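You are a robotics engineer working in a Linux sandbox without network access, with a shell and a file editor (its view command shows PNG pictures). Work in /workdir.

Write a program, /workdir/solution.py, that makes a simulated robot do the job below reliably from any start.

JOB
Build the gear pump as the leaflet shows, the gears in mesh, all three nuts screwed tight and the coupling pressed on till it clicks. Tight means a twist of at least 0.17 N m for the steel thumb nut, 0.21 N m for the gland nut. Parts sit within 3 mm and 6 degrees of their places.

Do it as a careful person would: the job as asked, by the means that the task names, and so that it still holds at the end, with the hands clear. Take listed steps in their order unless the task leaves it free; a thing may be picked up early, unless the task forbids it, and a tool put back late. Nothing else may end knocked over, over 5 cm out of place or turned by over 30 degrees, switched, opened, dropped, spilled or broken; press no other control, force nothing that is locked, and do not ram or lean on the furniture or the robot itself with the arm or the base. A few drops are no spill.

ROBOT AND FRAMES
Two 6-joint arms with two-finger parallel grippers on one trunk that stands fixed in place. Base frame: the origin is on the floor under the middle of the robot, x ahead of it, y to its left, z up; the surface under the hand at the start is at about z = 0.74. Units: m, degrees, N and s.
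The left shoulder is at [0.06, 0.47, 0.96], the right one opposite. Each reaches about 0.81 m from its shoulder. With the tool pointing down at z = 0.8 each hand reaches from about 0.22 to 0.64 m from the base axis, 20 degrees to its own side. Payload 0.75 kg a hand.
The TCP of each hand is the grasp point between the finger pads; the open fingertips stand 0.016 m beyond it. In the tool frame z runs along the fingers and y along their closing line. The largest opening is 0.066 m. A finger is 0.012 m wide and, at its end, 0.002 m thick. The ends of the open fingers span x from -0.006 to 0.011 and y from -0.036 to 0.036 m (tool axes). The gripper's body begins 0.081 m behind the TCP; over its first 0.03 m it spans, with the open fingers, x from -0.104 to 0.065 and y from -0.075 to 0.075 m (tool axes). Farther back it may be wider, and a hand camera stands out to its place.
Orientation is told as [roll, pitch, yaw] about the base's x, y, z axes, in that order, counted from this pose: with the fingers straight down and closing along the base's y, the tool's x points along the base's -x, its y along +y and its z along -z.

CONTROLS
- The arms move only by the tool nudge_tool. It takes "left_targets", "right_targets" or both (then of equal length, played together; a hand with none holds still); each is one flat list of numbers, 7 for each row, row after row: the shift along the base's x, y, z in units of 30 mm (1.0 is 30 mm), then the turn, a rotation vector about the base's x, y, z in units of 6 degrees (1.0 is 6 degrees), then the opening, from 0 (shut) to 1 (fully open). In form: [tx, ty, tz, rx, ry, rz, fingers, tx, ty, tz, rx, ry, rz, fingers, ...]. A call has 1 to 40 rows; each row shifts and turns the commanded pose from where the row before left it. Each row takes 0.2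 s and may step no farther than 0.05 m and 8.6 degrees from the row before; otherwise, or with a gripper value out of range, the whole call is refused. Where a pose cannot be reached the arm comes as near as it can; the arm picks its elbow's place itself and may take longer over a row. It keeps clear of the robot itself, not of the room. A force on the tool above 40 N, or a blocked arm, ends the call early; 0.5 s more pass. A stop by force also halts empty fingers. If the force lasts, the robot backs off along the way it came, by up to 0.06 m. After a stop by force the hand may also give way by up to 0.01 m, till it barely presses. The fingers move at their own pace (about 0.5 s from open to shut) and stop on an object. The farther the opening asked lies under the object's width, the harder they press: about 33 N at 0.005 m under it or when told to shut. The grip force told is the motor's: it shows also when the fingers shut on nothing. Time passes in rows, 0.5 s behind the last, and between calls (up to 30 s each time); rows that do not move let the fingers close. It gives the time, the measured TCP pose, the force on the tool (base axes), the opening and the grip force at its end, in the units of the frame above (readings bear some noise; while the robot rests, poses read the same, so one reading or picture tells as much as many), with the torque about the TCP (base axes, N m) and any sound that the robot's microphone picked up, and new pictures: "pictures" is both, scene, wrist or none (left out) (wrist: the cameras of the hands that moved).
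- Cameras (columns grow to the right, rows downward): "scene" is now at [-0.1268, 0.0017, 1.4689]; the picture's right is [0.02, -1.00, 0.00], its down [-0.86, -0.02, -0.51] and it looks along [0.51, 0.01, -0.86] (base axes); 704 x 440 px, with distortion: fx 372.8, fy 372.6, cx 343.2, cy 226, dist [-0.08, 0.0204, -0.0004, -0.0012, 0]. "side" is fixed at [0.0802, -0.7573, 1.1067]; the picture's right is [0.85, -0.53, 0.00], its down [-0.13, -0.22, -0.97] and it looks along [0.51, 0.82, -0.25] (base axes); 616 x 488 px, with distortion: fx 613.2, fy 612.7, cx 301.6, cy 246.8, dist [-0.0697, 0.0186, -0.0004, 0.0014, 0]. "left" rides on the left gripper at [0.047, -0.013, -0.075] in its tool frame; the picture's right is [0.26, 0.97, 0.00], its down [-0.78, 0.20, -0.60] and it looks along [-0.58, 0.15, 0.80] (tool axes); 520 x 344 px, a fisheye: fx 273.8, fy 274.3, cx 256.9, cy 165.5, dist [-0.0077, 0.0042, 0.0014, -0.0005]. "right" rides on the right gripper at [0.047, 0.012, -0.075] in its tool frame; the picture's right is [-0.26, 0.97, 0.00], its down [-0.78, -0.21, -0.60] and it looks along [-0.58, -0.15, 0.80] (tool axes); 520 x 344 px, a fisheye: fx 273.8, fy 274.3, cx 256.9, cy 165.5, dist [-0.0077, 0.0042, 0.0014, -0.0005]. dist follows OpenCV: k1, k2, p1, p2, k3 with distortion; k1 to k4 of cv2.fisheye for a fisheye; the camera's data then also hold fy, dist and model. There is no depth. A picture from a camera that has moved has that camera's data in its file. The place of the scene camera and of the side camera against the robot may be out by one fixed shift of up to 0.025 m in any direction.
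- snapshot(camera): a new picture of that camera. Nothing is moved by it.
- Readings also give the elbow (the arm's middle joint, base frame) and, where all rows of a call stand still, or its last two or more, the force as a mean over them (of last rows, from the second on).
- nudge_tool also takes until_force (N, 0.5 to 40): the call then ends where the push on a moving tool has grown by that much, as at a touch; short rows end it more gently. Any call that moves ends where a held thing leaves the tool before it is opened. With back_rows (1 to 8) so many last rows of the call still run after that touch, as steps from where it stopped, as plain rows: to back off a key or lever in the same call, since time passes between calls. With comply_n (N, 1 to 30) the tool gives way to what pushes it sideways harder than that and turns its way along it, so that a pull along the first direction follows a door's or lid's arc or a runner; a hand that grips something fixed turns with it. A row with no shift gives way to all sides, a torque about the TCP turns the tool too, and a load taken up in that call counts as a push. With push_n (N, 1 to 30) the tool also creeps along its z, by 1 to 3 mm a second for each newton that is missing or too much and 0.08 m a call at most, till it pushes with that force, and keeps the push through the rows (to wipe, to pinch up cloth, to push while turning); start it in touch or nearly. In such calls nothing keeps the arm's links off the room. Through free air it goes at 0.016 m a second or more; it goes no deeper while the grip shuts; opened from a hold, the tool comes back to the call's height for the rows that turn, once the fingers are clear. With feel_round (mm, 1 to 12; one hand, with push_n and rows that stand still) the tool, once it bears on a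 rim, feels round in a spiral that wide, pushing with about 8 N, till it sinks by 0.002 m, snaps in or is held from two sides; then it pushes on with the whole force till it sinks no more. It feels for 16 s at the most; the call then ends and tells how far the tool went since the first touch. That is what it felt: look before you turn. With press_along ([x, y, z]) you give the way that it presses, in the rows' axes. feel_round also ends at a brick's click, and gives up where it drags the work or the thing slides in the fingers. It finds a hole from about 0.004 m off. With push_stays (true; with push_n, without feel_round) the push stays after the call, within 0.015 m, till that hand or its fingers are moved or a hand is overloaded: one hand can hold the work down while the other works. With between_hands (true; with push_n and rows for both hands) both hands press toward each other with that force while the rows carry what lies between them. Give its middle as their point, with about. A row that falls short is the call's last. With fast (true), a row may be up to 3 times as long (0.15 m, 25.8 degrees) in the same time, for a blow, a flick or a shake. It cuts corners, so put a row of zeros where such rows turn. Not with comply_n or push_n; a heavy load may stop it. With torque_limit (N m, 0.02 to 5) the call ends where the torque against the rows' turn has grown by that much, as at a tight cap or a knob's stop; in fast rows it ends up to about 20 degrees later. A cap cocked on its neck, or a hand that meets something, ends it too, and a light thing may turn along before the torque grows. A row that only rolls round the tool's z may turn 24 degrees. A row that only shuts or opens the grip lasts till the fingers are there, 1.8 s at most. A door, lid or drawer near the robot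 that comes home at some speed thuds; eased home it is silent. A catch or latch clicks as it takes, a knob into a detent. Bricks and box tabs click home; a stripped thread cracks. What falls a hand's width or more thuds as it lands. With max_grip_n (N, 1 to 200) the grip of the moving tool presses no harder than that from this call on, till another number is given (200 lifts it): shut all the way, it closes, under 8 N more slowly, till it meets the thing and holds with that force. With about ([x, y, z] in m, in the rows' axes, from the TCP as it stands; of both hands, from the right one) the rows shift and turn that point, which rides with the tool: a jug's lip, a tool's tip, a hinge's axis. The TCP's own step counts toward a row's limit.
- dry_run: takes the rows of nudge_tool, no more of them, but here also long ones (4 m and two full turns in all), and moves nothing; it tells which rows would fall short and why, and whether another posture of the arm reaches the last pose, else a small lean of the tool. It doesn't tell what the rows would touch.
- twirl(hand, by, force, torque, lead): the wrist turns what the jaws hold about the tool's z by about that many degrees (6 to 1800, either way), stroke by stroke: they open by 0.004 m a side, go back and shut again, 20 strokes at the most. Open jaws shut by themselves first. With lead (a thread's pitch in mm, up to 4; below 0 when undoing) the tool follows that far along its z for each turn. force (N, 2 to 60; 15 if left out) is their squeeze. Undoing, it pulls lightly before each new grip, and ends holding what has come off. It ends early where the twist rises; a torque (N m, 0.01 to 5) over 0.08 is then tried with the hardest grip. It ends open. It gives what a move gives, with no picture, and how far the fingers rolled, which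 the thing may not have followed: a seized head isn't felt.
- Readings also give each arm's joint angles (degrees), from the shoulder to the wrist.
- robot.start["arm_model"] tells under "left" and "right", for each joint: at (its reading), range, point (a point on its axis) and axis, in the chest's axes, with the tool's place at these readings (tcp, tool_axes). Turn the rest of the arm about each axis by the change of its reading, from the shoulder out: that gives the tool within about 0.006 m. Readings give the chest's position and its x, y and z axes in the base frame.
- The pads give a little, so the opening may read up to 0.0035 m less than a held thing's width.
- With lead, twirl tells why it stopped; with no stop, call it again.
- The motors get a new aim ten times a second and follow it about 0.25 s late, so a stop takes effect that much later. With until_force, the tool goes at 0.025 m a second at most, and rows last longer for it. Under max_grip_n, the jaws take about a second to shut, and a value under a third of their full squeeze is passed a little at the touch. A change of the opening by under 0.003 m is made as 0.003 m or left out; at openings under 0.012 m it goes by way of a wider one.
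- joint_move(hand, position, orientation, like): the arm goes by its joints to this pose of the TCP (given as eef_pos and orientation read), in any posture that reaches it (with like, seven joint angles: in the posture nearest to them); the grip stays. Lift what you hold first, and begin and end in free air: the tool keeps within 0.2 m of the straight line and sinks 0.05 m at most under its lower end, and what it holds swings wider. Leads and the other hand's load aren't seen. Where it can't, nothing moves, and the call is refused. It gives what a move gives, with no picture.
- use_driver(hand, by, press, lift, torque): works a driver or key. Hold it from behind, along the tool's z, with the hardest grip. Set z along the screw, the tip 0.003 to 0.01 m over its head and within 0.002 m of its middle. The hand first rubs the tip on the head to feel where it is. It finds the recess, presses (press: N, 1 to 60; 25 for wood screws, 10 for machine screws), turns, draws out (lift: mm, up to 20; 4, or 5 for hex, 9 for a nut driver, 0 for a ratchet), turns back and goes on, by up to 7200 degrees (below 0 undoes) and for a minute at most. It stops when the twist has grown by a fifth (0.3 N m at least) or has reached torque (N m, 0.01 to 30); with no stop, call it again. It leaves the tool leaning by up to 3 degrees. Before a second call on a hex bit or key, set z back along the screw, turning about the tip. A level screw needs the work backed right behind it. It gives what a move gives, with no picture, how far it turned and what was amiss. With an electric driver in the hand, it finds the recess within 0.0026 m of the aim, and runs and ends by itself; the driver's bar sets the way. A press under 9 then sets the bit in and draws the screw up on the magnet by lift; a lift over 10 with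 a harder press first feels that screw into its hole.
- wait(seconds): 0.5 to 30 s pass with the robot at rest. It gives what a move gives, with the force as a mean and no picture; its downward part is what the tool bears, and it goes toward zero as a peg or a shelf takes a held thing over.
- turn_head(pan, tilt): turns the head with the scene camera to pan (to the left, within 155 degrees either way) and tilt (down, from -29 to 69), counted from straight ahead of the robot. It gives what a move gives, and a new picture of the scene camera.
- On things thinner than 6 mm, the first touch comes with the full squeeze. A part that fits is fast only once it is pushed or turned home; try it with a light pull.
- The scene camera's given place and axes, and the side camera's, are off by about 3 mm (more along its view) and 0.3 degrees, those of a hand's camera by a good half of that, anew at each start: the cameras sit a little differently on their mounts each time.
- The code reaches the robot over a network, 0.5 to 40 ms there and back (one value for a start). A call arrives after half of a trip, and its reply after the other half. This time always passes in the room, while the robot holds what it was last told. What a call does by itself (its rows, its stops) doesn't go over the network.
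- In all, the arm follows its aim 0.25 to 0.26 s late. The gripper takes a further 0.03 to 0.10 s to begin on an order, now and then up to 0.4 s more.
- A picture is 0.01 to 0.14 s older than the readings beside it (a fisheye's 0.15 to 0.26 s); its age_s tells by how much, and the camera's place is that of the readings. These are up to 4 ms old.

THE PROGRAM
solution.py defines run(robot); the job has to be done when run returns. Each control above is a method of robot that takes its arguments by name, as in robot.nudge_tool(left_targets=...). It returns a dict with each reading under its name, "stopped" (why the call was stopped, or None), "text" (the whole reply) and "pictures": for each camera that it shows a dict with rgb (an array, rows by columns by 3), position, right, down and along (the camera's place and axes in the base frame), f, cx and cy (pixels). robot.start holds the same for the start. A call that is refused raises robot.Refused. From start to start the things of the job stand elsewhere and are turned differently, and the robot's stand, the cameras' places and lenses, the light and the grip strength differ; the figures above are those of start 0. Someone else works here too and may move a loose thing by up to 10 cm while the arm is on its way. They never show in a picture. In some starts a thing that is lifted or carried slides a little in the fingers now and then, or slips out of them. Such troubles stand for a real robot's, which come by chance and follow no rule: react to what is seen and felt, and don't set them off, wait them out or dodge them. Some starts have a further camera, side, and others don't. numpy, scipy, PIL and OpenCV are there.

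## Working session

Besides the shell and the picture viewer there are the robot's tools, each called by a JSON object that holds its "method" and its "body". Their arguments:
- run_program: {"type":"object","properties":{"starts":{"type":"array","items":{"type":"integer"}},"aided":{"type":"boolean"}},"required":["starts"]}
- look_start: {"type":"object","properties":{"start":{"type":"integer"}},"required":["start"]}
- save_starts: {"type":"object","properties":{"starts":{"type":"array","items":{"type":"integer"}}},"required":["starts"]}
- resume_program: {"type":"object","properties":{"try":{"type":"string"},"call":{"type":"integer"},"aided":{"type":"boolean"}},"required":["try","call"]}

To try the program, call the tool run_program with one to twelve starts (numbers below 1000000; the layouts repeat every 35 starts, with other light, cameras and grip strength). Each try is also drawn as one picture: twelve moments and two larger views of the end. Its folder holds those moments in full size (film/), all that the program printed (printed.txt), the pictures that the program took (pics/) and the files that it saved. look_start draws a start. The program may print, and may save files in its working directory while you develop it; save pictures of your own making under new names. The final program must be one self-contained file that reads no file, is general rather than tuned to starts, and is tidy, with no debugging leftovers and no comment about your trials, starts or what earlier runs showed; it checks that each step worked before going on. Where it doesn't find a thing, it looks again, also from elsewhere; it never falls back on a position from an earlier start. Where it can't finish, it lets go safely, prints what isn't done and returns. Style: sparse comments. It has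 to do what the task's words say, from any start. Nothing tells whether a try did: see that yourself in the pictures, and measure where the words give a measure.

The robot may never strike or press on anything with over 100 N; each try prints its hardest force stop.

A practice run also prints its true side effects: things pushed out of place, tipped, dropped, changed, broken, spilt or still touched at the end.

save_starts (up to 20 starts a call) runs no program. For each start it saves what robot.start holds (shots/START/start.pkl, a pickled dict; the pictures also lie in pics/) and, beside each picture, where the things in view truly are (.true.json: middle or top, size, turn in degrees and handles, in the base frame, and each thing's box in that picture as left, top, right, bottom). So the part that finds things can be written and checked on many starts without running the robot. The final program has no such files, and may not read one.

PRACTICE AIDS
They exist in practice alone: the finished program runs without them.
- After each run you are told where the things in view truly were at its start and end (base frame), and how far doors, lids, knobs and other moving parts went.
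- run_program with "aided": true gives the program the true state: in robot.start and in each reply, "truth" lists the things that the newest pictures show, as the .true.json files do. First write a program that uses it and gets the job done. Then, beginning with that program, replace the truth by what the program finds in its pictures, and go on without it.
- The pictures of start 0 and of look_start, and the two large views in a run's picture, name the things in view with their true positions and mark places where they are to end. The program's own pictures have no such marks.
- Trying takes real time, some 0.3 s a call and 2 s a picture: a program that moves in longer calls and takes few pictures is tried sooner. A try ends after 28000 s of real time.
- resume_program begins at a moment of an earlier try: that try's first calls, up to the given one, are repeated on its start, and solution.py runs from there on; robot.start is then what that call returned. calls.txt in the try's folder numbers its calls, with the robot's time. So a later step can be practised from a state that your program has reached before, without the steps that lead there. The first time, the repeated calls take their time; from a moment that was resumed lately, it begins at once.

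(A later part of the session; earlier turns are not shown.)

View /workdir/pics/m.png

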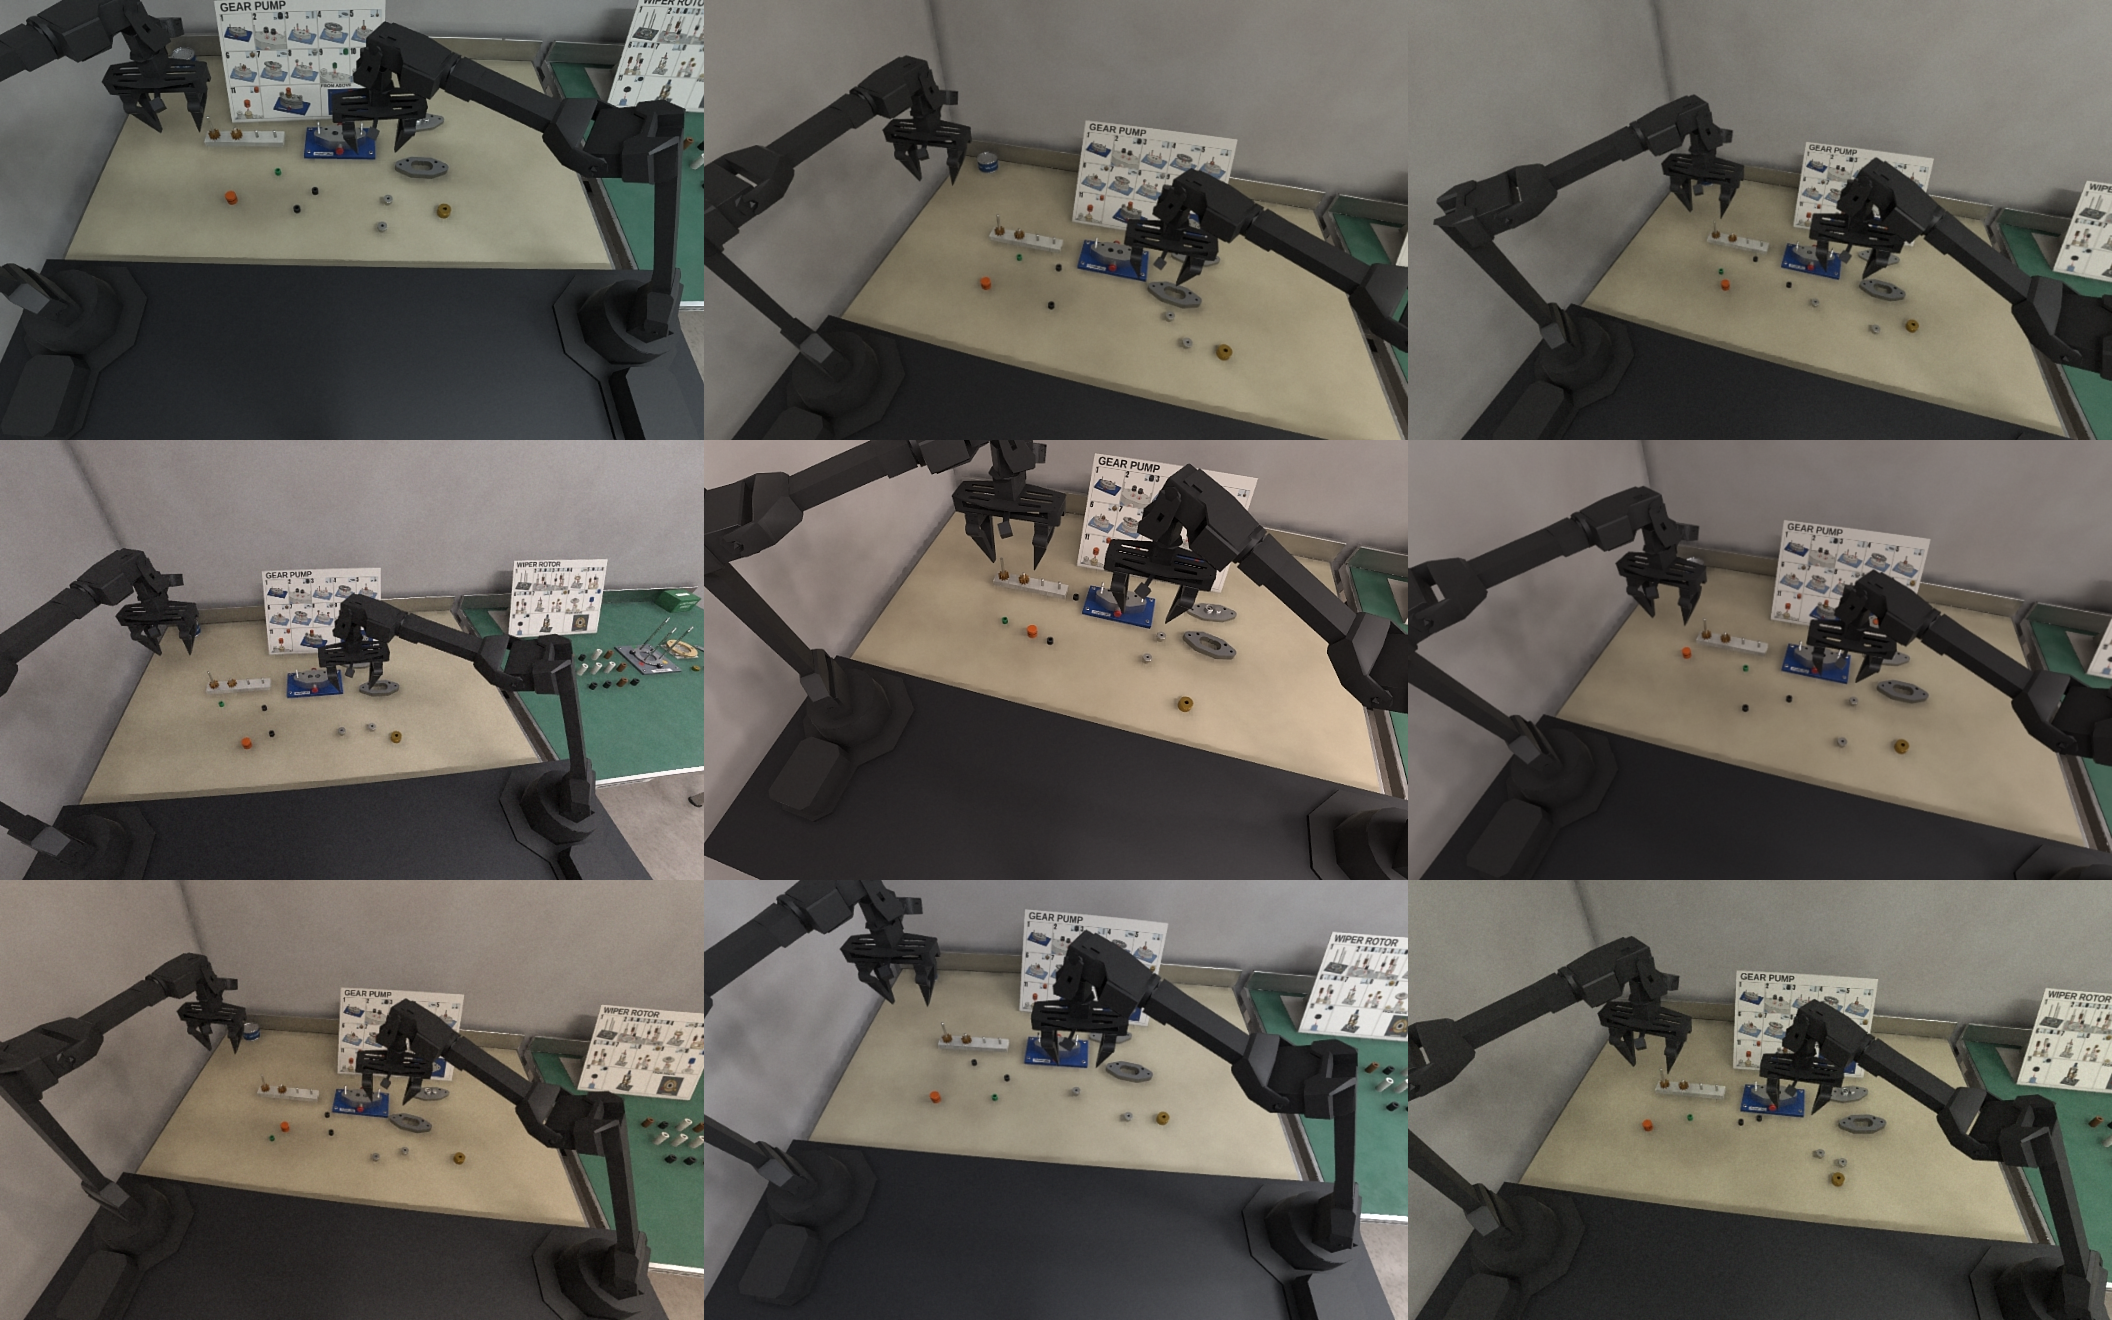

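View /workdir/pics/l.png

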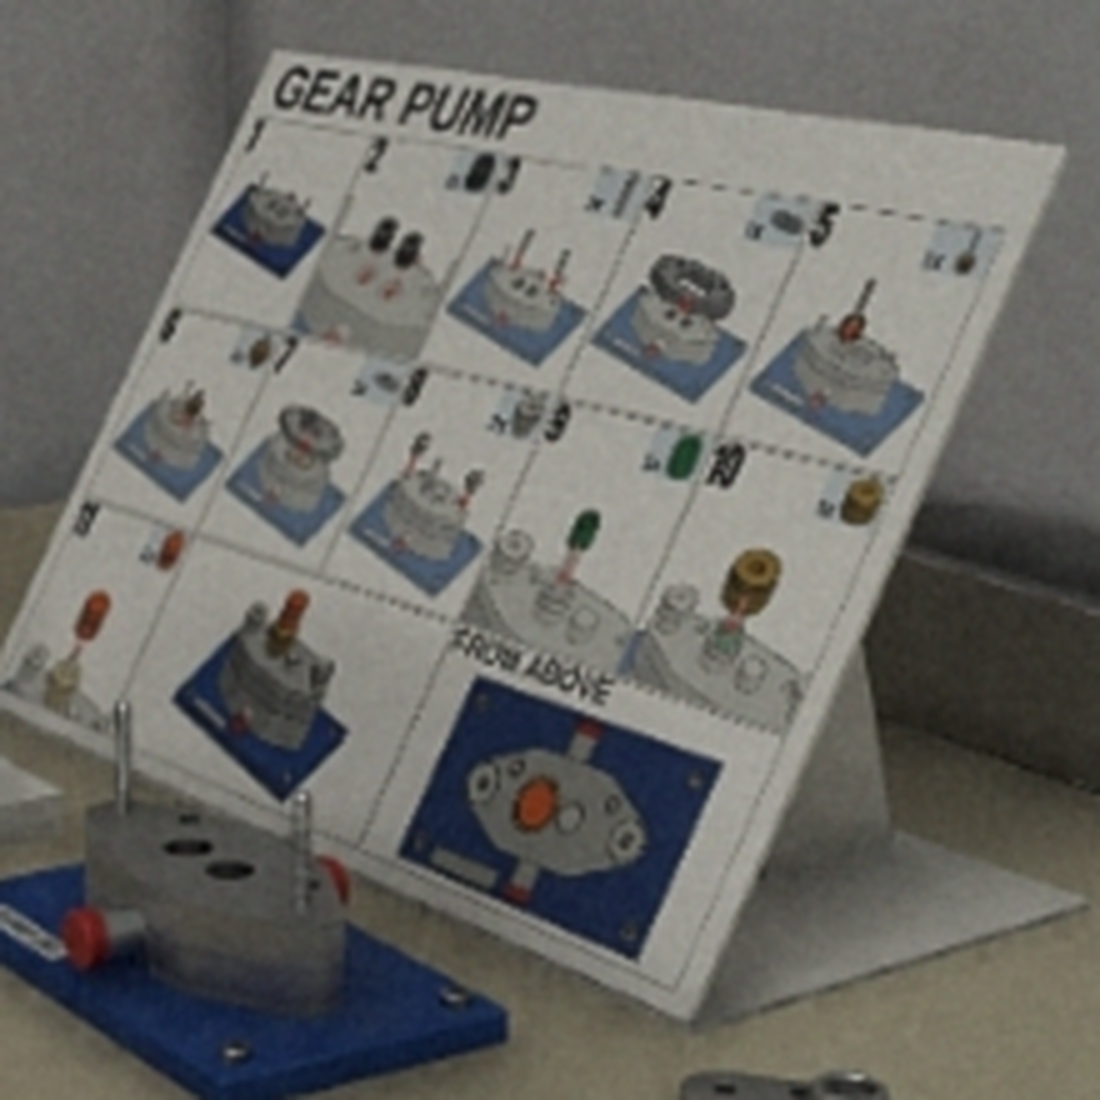

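{"method": "look_start", "body": {"start": 4}}

```text
time: 0.0
left_eef_pos: [0.2882, 0.2059, 1.1077]
left_orientation: [0.6, 0.5, -0.1]
left_wrist_force: [0.3, 0.2, -0.1]
left_moment: [-0.02, -0.03, 0.01]
left_grip_width: 0.0659
left_grasp_force: 0.0
left_joint angles: [49.2, -0.7, 0.0, 81.8, 0.0, 99.8, 49.0]
left_elbow: [0.0961, 0.4278, 1.2611]
right_eef_pos: [0.2881, -0.0156, 1.0526]
right_orientation: [-0.8, 0.5, 0.2]
right_wrist_force: [-0.9, -0.2, -0.7]
right_moment: [-0.02, -0.04, -0.01]
right_grip_width: 0.0659
right_grasp_force: 0.0
right_joint angles: [63.3, 35.9, 0.0, 37.8, 0.1, 107.3, 63.1]
right_elbow: [0.1609, -0.2699, 1.1679]
chest position: [-0.0001, -0.0002, 0.9599]
chest axes: [[1.0, 0.0, 0.0], [0.0, 1.0, 0.0], [0.0, 0.0, 1.0]]
head pan, tilt: [15.9, 56.5]
pictures: runs/003_start4/pics/000_scene.png, runs/003_start4/pics/000_right.png, runs/003_start4/pics/000_left.png, runs/003_start4/pics/000_side.png
```

```bash
cd /workdir; cat > solution.py <<'EOF'
import numpy as np, pickle, time
from scipy.spatial.transform import Rotation as Rot
R0=np.diag([-1.,1,-1])
def Rof(o): return Rot.from_euler('xyz',o,degrees=True).as_matrix()@R0
class Arm:
    def __init__(s,robot,h):
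        s.r=robot;s.h=h;s.p=np.array(robot.start[h+'_eef_pos']);s.R=Rof(robot.start[h+'_orientation']);s.g=1.
    def go(s,p,o,g=None,**k):
        if g is not None:s.g=g
        R=Rof(o);d=np.array(p)-s.p;w=Rot.from_matrix(R@s.R.T).as_rotvec(degrees=True)
        n=int(max(1,np.ceil(np.linalg.norm(d)/.03),np.ceil(np.linalg.norm(w)/8)))
        rows=(list(d/n/.03)+list(w/n/6)+[s.g])*n+[0,0,0,0,0,0,s.g]*2
        r=s.r.nudge_tool(**{s.h+'_targets':[float(x) for x in rows]},**k)
        s.p=np.array(p,float);s.R=R
        print(s.h,p,o,'->',r[s.h+'_eef_pos'],r[s.h+'_orientation'],r[s.h+'_wrist_force'],r['stopped'],r['time'])
        return r
def run(robot):
    L=Arm(robot,'left');R=Arm(robot,'right')
    log=[]
    r=R.go([.35,-.3,1.0],[0,0,0],pictures='both');print(r['text']);log.append(r)
    log.append(robot.turn_head(pan=0,tilt=48))
    for p,o in [([.55,.03,.95],[0,0,0]),([.58,.03,.87],[0,0,0]),([.58,.03,.82],[0,0,0]),([.58,.03,.9],[0,0,0]),([.62,.1,.9],[0,-15,0]),([.62,.0,.9],[0,-15,0]),([.63,.0,.86],[0,-15,0]),([.63,.1,.86],[0,-15,0]),([.56,.28,.9],[0,0,0]),([.585,.23,.81],[0,0,0]),([.56,.32,.87],[0,0,0]),([.39,.285,.80],[0,0,0]),([.47,.18,.79],[0,0,0]),([.41,.09,.79],[0,0,0]),([.35,.3,1.],[0,0,0])]:
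        log.append(L.go(p,o,pictures='wrist'))
    for p,o in [([.49,-.177,.82],[0,0,0]),([.63,-.19,.82],[0,0,0]),([.36,-.218,.80],[0,0,0]),([.388,-.088,.80],[0,0,0]),([.45,-.05,.9],[0,0,0]),([.58,0.03,.9],[0,0,0]),([.58,0.03,.83],[0,0,0])]:
        log.append(R.go(p,o,pictures='wrist'))
    print(log[-1]['text'])
    pickle.dump(log,open('log.pkl','wb'))
EOF
```

```text
(no output)
```

{"method": "run_program", "body": {"starts": [0], "aided": true}}

```text
start 0: the program ran to its end; ended at 45 s after 24 calls; force stops 0; side effects: none; picture: runs/004_start0/film.png
truly, at the start (base frame, m): dowel pin middle [0.585, 0.25, 0.76], turned -90.0 degrees; dowel pin middle [0.585, 0.202, 0.76], turned -90.0 degrees; carbon bush middle [0.416, 0.087, 0.747], turned -119.0 degrees; carbon bush middle [0.363, 0.126, 0.747], turned -54.0 degrees; gear case middle [0.494, -0.177, 0.748], turned -93.0 degrees; drive gear middle [0.585, 0.364, 0.785], turned -79.0 degrees; idler gear middle [0.585, 0.304, 0.766], turned -79.0 degrees; pump cover middle [0.658, -0.192, 0.752], turned -77.0 degrees; shaft seal middle [0.473, 0.183, 0.747], turned -88.0 degrees; steel thumb nut middle [0.388, -0.088, 0.75], turned -84.0 degrees; steel thumb nut middle [0.313, -0.071, 0.75], turned -68.0 degrees; gland nut middle [0.362, -0.218, 0.75], turned -69.0 degrees; shaft coupling middle [0.389, 0.285, 0.752], turned -64.0 degrees
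truly, at the end (base frame, m): dowel pin middle [0.585, 0.25, 0.76], turned -90.0 degrees; dowel pin middle [0.585, 0.202, 0.76], turned -90.0 degrees; carbon bush middle [0.416, 0.087, 0.747], turned -119.0 degrees; carbon bush middle [0.363, 0.126, 0.747], turned -54.0 degrees; gear case middle [0.494, -0.177, 0.748], turned -93.0 degrees; drive gear middle [0.585, 0.364, 0.785], turned -79.0 degrees; idler gear middle [0.585, 0.304, 0.766], turned -79.0 degrees; pump cover middle [0.658, -0.192, 0.752], turned -77.0 degrees; shaft seal middle [0.473, 0.183, 0.747], turned -88.0 degrees; steel thumb nut middle [0.388, -0.088, 0.75], turned -84.0 degrees; steel thumb nut middle [0.313, -0.071, 0.75], turned -68.0 degrees; gland nut middle [0.362, -0.218, 0.75], turned -69.0 degrees; shaft coupling middle [0.389, 0.285, 0.752], turned -64.0 degrees; gear pump leaflet middle [0.759, 0.129, 0.873], turned -86.0 degrees
4.8, -0.4] None 14.6
left [0.63, 0.1, 0.86] [0, -15, 0] -> [0.5695, 0.1917, 0.8478] [0.9, -13.7, -0.1] [16.3, -9.9, -2.3] None 16.3
left [0.56, 0.28, 0.9] [0, 0, 0] -> [0.5013, 0.3668, 0.8952] [0.2, 0.8, -0.1] [11.7, -2.9, -1.9] None 18.6
left [0.585, 0.23, 0.81] [0, 0, 0] -> [0.5189, 0.3163, 0.8145] [0.1, 0.5, -0.3] [-8.9, 3.5, 2.6] None 20.3
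left [0.56, 0.32, 0.87] [0, 0, 0] -> [0.4983, 0.4071, 0.8675] [0.0, 1.0, 0.0] [11.1, -1.6, -3.1] None 22.1
left [0.39, 0.285, 0.8] [0, 0, 0] -> [0.3278, 0.3715, 0.8063] [0.1, 0.6, -0.2] [7.3, -3.2, -4.0] None 24.4
left [0.47, 0.18, 0.79] [0, 0, 0] -> [0.4056, 0.2685, 0.7962] [-0.1, 0.1, -0.2] [-8.0, 4.3, 1.7] None 26.3
left [0.41, 0.09, 0.79] [0, 0, 0] -> [0.3454, 0.179, 0.7969] [0.1, 0.0, -0.2] [-5.3, 5.2, 2.4] None 28.0
left [0.35, 0.3, 1.0] [0, 0, 0] -> [0.2882, 0.3887, 1.0023] [0.2, 0.8, -0.1] [0.3, -0.3, -5.2] None 31.1
right [0.49, -0.177, 0.82] [0, 0, 0] -> [0.4852, -0.1796, 0.8233] [0.6, 0.2, 0.2] [-10.1, -7.2, 1.1] None 33.8
right [0.63, -0.19, 0.82] [0, 0, 0] -> [0.5933, -0.189, 0.8195] [0.7, 0.3, 0.0] [-6.2, -3.4, 1.7] None 35.4
right [0.36, -0.218, 0.8] [0, 0, 0] -> [0.3255, -0.2182, 0.7993] [0.0, 0.2, 0.0] [6.2, 6.0, -3.4] None 38.4
right [0.388, -0.088, 0.8] [0, 0, 0] -> [0.3535, -0.0891, 0.8032] [0.4, -0.3, 0.2] [-6.5, -8.0, 0.9] None 40.3
right [0.45, -0.05, 0.9] [0, 0, 0] -> [0.4148, -0.0496, 0.9012] [0.3, -0.3, 0.0] [-10.7, -12.1, -1.8] None 42.2
right [0.58, 0.03, 0.9] [0, 0, 0] -> [0.4507, -0.0281, 0.9004] [0.2, -0.3, -0.1] [-6.9, -6.6, -0.2] None 43.2
right [0.58, 0.03, 0.83] [0, 0, 0] -> [0.4514, -0.0271, 0.829] [0.0, -0.1, 0.0] [6.8, 8.7, 1.4] None 44.7
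time: 44.7
left_eef_pos: [0.2892, 0.3883, 1.0049]
left_orientation: [0.1, 0.4, -0.1]
left_wrist_force: [1.9, -1.0, -1.3]
left_mean force: [1.93, -0.67, -2.03]
left_moment: [0.03, -0.12, 0.03]
left_grip_width: 0.0661
left_grasp_force: 0.0
left_joint angles: [19.5, -20.6, 0.0, 121.6, 0.1, 79.4, 19.4]
left_elbow: [0.0131, 0.4871, 1.262]
right_eef_pos: [0.4514, -0.0271, 0.829]
right_orientation: [0.0, -0.1, 0.0]
right_wrist_force: [6.8, 8.7, 1.4]
right_mean force: [7.3, 8.56, 0.68]
right_moment: [-0.2, 0.1, 0.0]
right_grip_width: 0.0661
right_grasp_force: 0.0
right_joint angles: [48.6, 61.2, 0.0, 33.3, 0.0, 85.4, 48.5]
right_elbow: [0.2531, -0.251, 1.052]
right joints allow a turn about the tool's z of: [120.0, -220.0]
chest position: [-0.0, -0.0002, 0.9602]
chest axes: [[1.0, 0.0, 0.0], [0.0, 1.0, 0.0], [0.0, 0.0, 1.0]]
head pan, tilt: [0.1, 47.9]
```

```bash
cd /workdir; ls runs/004_start0 runs/004_start0/pics; cat runs/004_start0/printed.txt | head -60; cat runs/004_start0/calls.txt | cut -c1-250
```

```text
runs/004_start0:
calls.txt
film
film.png
log.pkl
pics
printed.txt
solution.py

runs/004_start0/pics:
000_left.json
000_left.png
000_right.json
000_right.png
000_scene.json
000_scene.png
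000_side.json
000_side.png
001_right.json
001_right.png
001_scene.json
001_scene.png
002_scene.json
002_scene.png
003_left.json
003_left.png
004_left.json
004_left.png
005_left.json
005_left.png
007_left.json
007_left.png
008_left.json
008_left.png
009_left.json
009_left.png
010_left.json
010_left.png
012_left.json
012_left.png
013_left.json
013_left.png
014_left.json
014_left.png
016_left.json
016_left.png
017_left.json
017_left.png
018_left.json
018_left.png
020_left.json
020_left.png
021_left.json
021_left.png
022_right.json
022_right.png
024_right.json
024_right.png
025_right.json
025_right.png
026_right.json
026_right.png
028_right.json
028_right.png
029_right.json
029_right.png
030_right.json
030_right.png
right [0.35, -0.3, 1.0] [0, 0, 0] -> [0.3474, -0.3009, 1.0016] [0.4, 0.6, 0.1] [8.2, 4.8, 2.0] None 2.7
time: 2.7
left_eef_pos: [0.34, 0.2943, 1.0406]
left_orientation: [0.4, 0.7, -0.2]
left_wrist_force: [1.3, -0.3, 0.8]
left_mean force: [1.39, -0.53, 1.3]
left_moment: [0.0, 0.2, 0.01]
left_grip_width: 0.0661
left_grasp_force: 0.0
left_joint angles: [32.1, -4.8, 0.0, 99.3, 0.0, 86.4, 31.9]
left_elbow: [0.0891, 0.452, 1.2639]
right_eef_pos: [0.3474, -0.3009, 1.0016]
right_orientation: [0.4, 0.6, 0.1]
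right_wrist_force: [8.2, 4.8, 2.0]
right_mean force: [7.07, 4.26, 1.82]
right_moment: [-0.21, 0.14, 0.02]
right_grip_width: 0.0661
right_grasp_force: 0.1
right_joint angles: [30.1, -3.5, 0.0, 105.4, 0.7, 78.5, 29.8]
right_elbow: [0.0961, -0.4491, 1.263]
right joints allow a turn about the tool's z of: [140.0, -200.0]
chest position: [-0.0, -0.0002, 0.9602]
chest axes: [[1.0, 0.0, 0.0], [0.0, 1.0, 0.0], [0.0, 0.0, 1.0]]
head pan, tilt: [1.2, 59.3]
left [0.55, 0.03, 0.95] [0, 0, 0] -> [0.4927, 0.1051, 0.9706] [0.3, 0.4, -0.1] [-5.5, 4.5, 0.1] None 6.3
left [0.58, 0.03, 0.87] [0, 0, 0] -> [0.5199, 0.1038, 0.8916] [0.5, 0.6, 0.0] [-8.5, 7.1, 1.3] None 7.9
left [0.58, 0.03, 0.82] [0, 0, 0] -> [0.518, 0.1052, 0.8247] [1.3, 1.6, 0.0] [7.3, -6.1, -4.2] None 9.2
left [0.58, 0.03, 0.9] [0, 0, 0] -> [0.5192, 0.1043, 0.8901] [0.7, 0.9, 0.0] [4.5, -3.9, -2.6] None 10.3
left [0.62, 0.1, 0.9] [0, -15, 0] -> [0.5571, 0.1739, 0.8893] [1.1, -13.3, -0.1] [16.0, -10.1, -1.0] None 11.9
left [0.62, 0.0, 0.9] [0, -15, 0] -> [0.5574, 0.0846, 0.9016] [0.4, -14.7, -0.7] [-5.0, 2.8, 1.0] None 13.3
left [0.63, 0.0, 0.86] [0, -15, 0] -> [0.5663, 0.0868, 0.8555] [1.0, -14.1, -0.6] [4.6, -4.8, -0.4] None 14.6
left [0.63, 0.1, 0.86] [0, -15, 0] -> [0.5695, 0.1917, 0.8478] [0.9, -13.7, -0.1] [16.3, -9.9, -2.3] None 16.3
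left [0.56, 0.28, 0.9] [0, 0, 0] -> [0.5013, 0.3668, 0.8952] [0.2, 0.8, -0.1] [11.7, -2.9, -1.9] None 18.6
left [0.585, 0.23, 0.81] [0, 0, 0] -> [0.5189, 0.3163, 0.8145] [0.1, 0.5, -0.3] [-8.9, 3.5, 2.6] None 20.3
left [0.56, 0.32, 0.87] [0, 0, 0] -> [0.4983, 0.4071, 0.8675] [0.0, 1.0, 0.0] [11.1, -1.6, -3.1] None 22.1
left [0.39, 0.285, 0.8] [0, 0, 0] -> [0.3278, 0.3715, 0.8063] [0.1, 0.6, -0.2] [7.3, -3.2, -4.0] None 24.4
left [0.47, 0.18, 0.79] [0, 0, 0] -> [0.4056, 0.2685, 0.7962] [-0.1, 0.1, -0.2] [-8.0, 4.3, 1.7] None 26.3
left [0.41, 0.09, 0.79] [0, 0, 0] -> [0.3454, 0.179, 0.7969] [0.1, 0.0, -0.2] [-5.3, 5.2, 2.4] None 28.0
left [0.35, 0.3, 1.0] [0, 0, 0] -> [0.2882, 0.3887, 1.0023] [0.2, 0.8, -0.1] [0.3, -0.3, -5.2] None 31.1
right [0.49, -0.177, 0.82] [0, 0, 0] -> [0.4852, -0.1796, 0.8233] [0.6, 0.2, 0.2] [-10.1, -7.2, 1.1] None 33.8
right [0.63, -0.19, 0.82] [0, 0, 0] -> [0.5933, -0.189, 0.8195] [0.7, 0.3, 0.0] [-6.2, -3.4, 1.7] None 35.4
right [0.36, -0.218, 0.8] [0, 0, 0] -> [0.3255, -0.2182, 0.7993] [0.0, 0.2, 0.0] [6.2, 6.0, -3.4] None 38.4
right [0.388, -0.088, 0.8] [0, 0, 0] -> [0.3535, -0.0891, 0.8032] [0.4, -0.3, 0.2] [-6.5, -8.0, 0.9] None 40.3
right [0.45, -0.05, 0.9] [0, 0, 0] -> [0.4148, -0.0496, 0.9012] [0.3, -0.3, 0.0] [-10.7, -12.1, -1.8] None 42.2
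right [0.58, 0.03, 0.9] [0, 0, 0] -> [0.4507, -0.0281, 0.9004] [0.2, -0.3, -0.1] [-6.9, -6.6, -0.2] None 43.2
right [0.58, 0.03, 0.83] [0, 0, 0] -> [0.4514, -0.0271, 0.829] [0.0, -0.1, 0.0] [6.8, 8.7, 1.4] None 44.7
time: 44.7
left_eef_pos: [0.2892, 0.3883, 1.0049]
left_orientation: [0.1, 0.4, -0.1]
left_wrist_force: [1.9, -1.0, -1.3]
left_mean force: [1.93, -0.67, -2.03]
left_moment: [0.03, -0.12, 0.03]
left_grip_width: 0.0661
left_grasp_force: 0.0
left_joint angles: [19.5, -20.6, 0.0, 121.6, 0.1, 79.4, 19.4]
left_elbow: [0.0131, 0.4871, 1.262]
right_eef_pos: [0.4514, -0.0271, 0.829]
right_orientation: [0.0, -0.1, 0.0]
right_wrist_force: [6.8, 8.7, 1.4]
right_mean force: [7.3, 8.56, 0.68]
1 2.7 s nudge_tool
2 3.9 s turn_head
3 6.3 s nudge_tool
4 7.9 s nudge_tool
5 9.2 s nudge_tool
6 10.3 s nudge_tool
7 11.9 s nudge_tool
8 13.3 s nudge_tool
9 14.6 s nudge_tool
10 16.3 s nudge_tool
11 18.6 s nudge_tool
12 20.3 s nudge_tool
13 22.1 s nudge_tool
14 24.4 s nudge_tool
15 26.3 s nudge_tool
16 28.0 s nudge_tool
17 31.1 s nudge_tool
18 33.8 s nudge_tool
19 35.4 s nudge_tool
20 38.4 s nudge_tool
21 40.3 s nudge_tool
22 42.2 s nudge_tool
23 43.2 s nudge_tool
24 44.7 s nudge_tool
```

View /workdir/runs/004_start0/film.png

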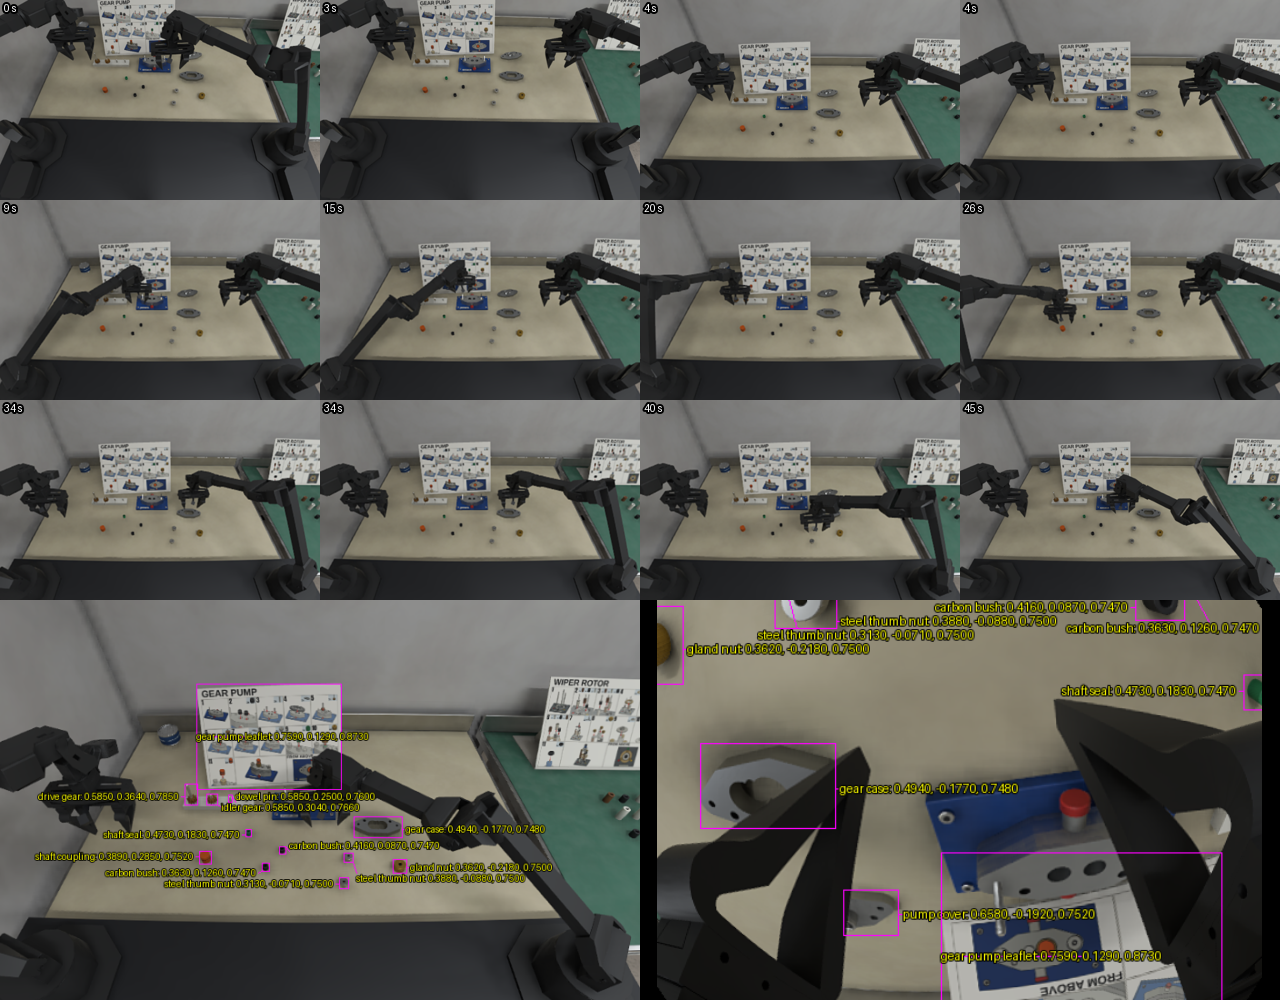

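```bash
cd /workdir; mkdir -p tools; cat > tools/mont.py <<'EOF'
import sys
from PIL import Image, ImageDraw
def mont(files,out,cols=3,scale=1.0,rot=False,crop=None):
    ims=[Image.open(f).convert('RGB') for f in files]
    if crop: ims=[i.crop(crop) for i in ims]
    if rot: ims=[i.rotate(180) for i in ims]
    ims=[i.resize((int(i.width*scale),int(i.height*scale)),Image.LANCZOS) for i in ims]
    w=max(i.width for i in ims);h=max(i.height for i in ims)
    rows=(len(ims)+cols-1)//cols
    M=Image.new('RGB',(w*cols,h*rows))
    d=ImageDraw.Draw(M)
    for k,(i,f) in enumerate(zip(ims,files)):
        M.paste(i,(w*(k%cols),h*(k//cols)));d.text((w*(k%cols)+3,h*(k//cols)+3),f.split('/')[-1],fill=(255,255,0))
    M.save(out)
if __name__=='__main__':
    mont(sys.argv[4:],sys.argv[1],int(sys.argv[2]),float(sys.argv[3]))
EOF
python3 tools/mont.py pics/m.png 3 1.2 runs/004_start0/pics/0{03,04,05,07,08,09,10,12,13,14,16,17}_left.png
python3 - <<'EOF'
import pickle
log=pickle.load(open('/workdir/runs/004_start0/log.pkl','rb'))
print(log[1].keys())
print(log[1]['truth'])
print(log[3]['truth'])
EOF
```

```text
dict_keys(['stopped', 'text', 'time', 'left_eef_pos', 'left_orientation', 'left_wrist_force', 'left_moment', 'left_grip_width', 'left_grasp_force', 'left_joint angles', 'left_elbow', 'right_eef_pos', 'right_orientation', 'right_wrist_force', 'right_moment', 'right_grip_width', 'right_grasp_force', 'right_joint angles', 'right_elbow', 'chest position', 'chest axes', 'head pan, tilt', 'truth', 'pictures'])
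[{'name': 'dowel pin', 'centre': [0.585, 0.25, 0.76], 'size': [0.008, 0.008, 0.037], 'yaw': -90.0, 'tilt': 0, 'foot_top_z': [0.742, 0.779]}, {'name': 'dowel pin', 'centre': [0.585, 0.202, 0.76], 'size': [0.008, 0.008, 0.037], 'yaw': -90.0, 'tilt': 0, 'foot_top_z': [0.742, 0.779]}, {'name': 'carbon bush', 'centre': [0.416, 0.087, 0.747], 'size': [0.016, 0.015, 0.014], 'yaw': -119.0, 'tilt': 0, 'foot_top_z': [0.74, 0.754]}, {'name': 'carbon bush', 'centre': [0.363, 0.126, 0.747], 'size': [0.016, 0.015, 0.014], 'yaw': -54.0, 'tilt': 0, 'foot_top_z': [0.74, 0.754]}, {'name': 'gear case', 'centre': [0.494, -0.177, 0.748], 'size': [0.134, 0.056, 0.016], 'yaw': -93.0, 'tilt': 0, 'foot_top_z': [0.74, 0.756]}, {'name': 'drive gear', 'centre': [0.585, 0.364, 0.785], 'size': [0.03, 0.028, 0.082], 'yaw': -79.0, 'tilt': 0, 'foot_top_z': [0.744, 0.826]}, {'name': 'idler gear', 'centre': [0.585, 0.304, 0.766], 'size': [0.03, 0.028, 0.044], 'yaw': -79.0, 'tilt': 0, 'foot_top_z': [0.744, 0.787]}, {'name': 'pump cover', 'centre': [0.658, -0.192, 0.752], 'size': [0.134, 0.056, 0.024], 'yaw': -77.0, 'tilt': 0, 'foot_top_z': [0.74, 0.764]}, {'name': 'shaft seal', 'centre': [0.473, 0.183, 0.747], 'size': [0.015, 0.014, 0.014], 'yaw': -88.0, 'tilt': 0, 'foot_top_z': [0.74, 0.754]}, {'name': 'steel thumb nut', 'centre': [0.388, -0.088, 0.75], 'size': [0.022, 0.022, 0.02], 'yaw': -84.0, 'tilt': 0, 'foot_top_z': [0.74, 0.76]}, {'name': 'steel thumb nut', 'centre': [0.313, -0.071, 0.75], 'size': [0.022, 0.022, 0.02], 'yaw': -68.0, 'tilt': 0, 'foot_top_z': [0.74, 0.76]}, {'name': 'gland nut', 'centre': [0.362, -0.218, 0.75], 'size': [0.03, 0.03, 0.02], 'yaw': -69.0, 'tilt': 0, 'foot_top_z': [0.74, 0.76]}, {'name': 'shaft coupling', 'centre': [0.389, 0.285, 0.752], 'size': [0.025, 0.025, 0.024], 'yaw':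 -64.0, 'tilt': 0, 'foot_top_z': [0.74, 0.764]}]
[{'name': 'dowel pin', 'centre': [0.585, 0.25, 0.76], 'size': [0.008, 0.008, 0.037], 'yaw': -90.0, 'tilt': 0, 'foot_top_z': [0.742, 0.779]}, {'name': 'dowel pin', 'centre': [0.585, 0.202, 0.76], 'size': [0.008, 0.008, 0.037], 'yaw': -90.0, 'tilt': 0, 'foot_top_z': [0.742, 0.779]}, {'name': 'carbon bush', 'centre': [0.416, 0.087, 0.747], 'size': [0.016, 0.015, 0.014], 'yaw': -119.0, 'tilt': 0, 'foot_top_z': [0.74, 0.754]}, {'name': 'carbon bush', 'centre': [0.363, 0.126, 0.747], 'size': [0.016, 0.015, 0.014], 'yaw': -54.0, 'tilt': 0, 'foot_top_z': [0.74, 0.754]}, {'name': 'gear case', 'centre': [0.494, -0.177, 0.748], 'size': [0.134, 0.056, 0.016], 'yaw': -93.0, 'tilt': 0, 'foot_top_z': [0.74, 0.756]}, {'name': 'drive gear', 'centre': [0.585, 0.364, 0.785], 'size': [0.03, 0.028, 0.082], 'yaw': -79.0, 'tilt': 0, 'foot_top_z': [0.744, 0.826]}, {'name': 'idler gear', 'centre': [0.585, 0.304, 0.766], 'size': [0.03, 0.028, 0.044], 'yaw': -79.0, 'tilt': 0, 'foot_top_z': [0.744, 0.787]}, {'name': 'pump cover', 'centre': [0.658, -0.192, 0.752], 'size': [0.134, 0.056, 0.024], 'yaw': -77.0, 'tilt': 0, 'foot_top_z': [0.74, 0.764]}, {'name': 'shaft seal', 'centre': [0.473, 0.183, 0.747], 'size': [0.015, 0.014, 0.014], 'yaw': -88.0, 'tilt': 0, 'foot_top_z': [0.74, 0.754]}, {'name': 'steel thumb nut', 'centre': [0.388, -0.088, 0.75], 'size': [0.022, 0.022, 0.02], 'yaw': -84.0, 'tilt': 0, 'foot_top_z': [0.74, 0.76]}, {'name': 'steel thumb nut', 'centre': [0.313, -0.071, 0.75], 'size': [0.022, 0.022, 0.02], 'yaw': -68.0, 'tilt': 0, 'foot_top_z': [0.74, 0.76]}, {'name': 'gland nut', 'centre': [0.362, -0.218, 0.75], 'size': [0.03, 0.03, 0.02], 'yaw': -69.0, 'tilt': 0, 'foot_top_z': [0.74, 0.76]}, {'name': 'shaft coupling', 'centre': [0.389,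 0.285, 0.752], 'size': [0.025, 0.025, 0.024], 'yaw': -64.0, 'tilt': 0, 'foot_top_z': [0.74, 0.764]}, {'name': 'gear pump leaflet', 'centre': [0.759, 0.129, 0.873], 'size': [0.42, 0.193, 0.265], 'yaw': -86.0, 'tilt': 0, 'foot_top_z': [0.74, 1.005]}]
```

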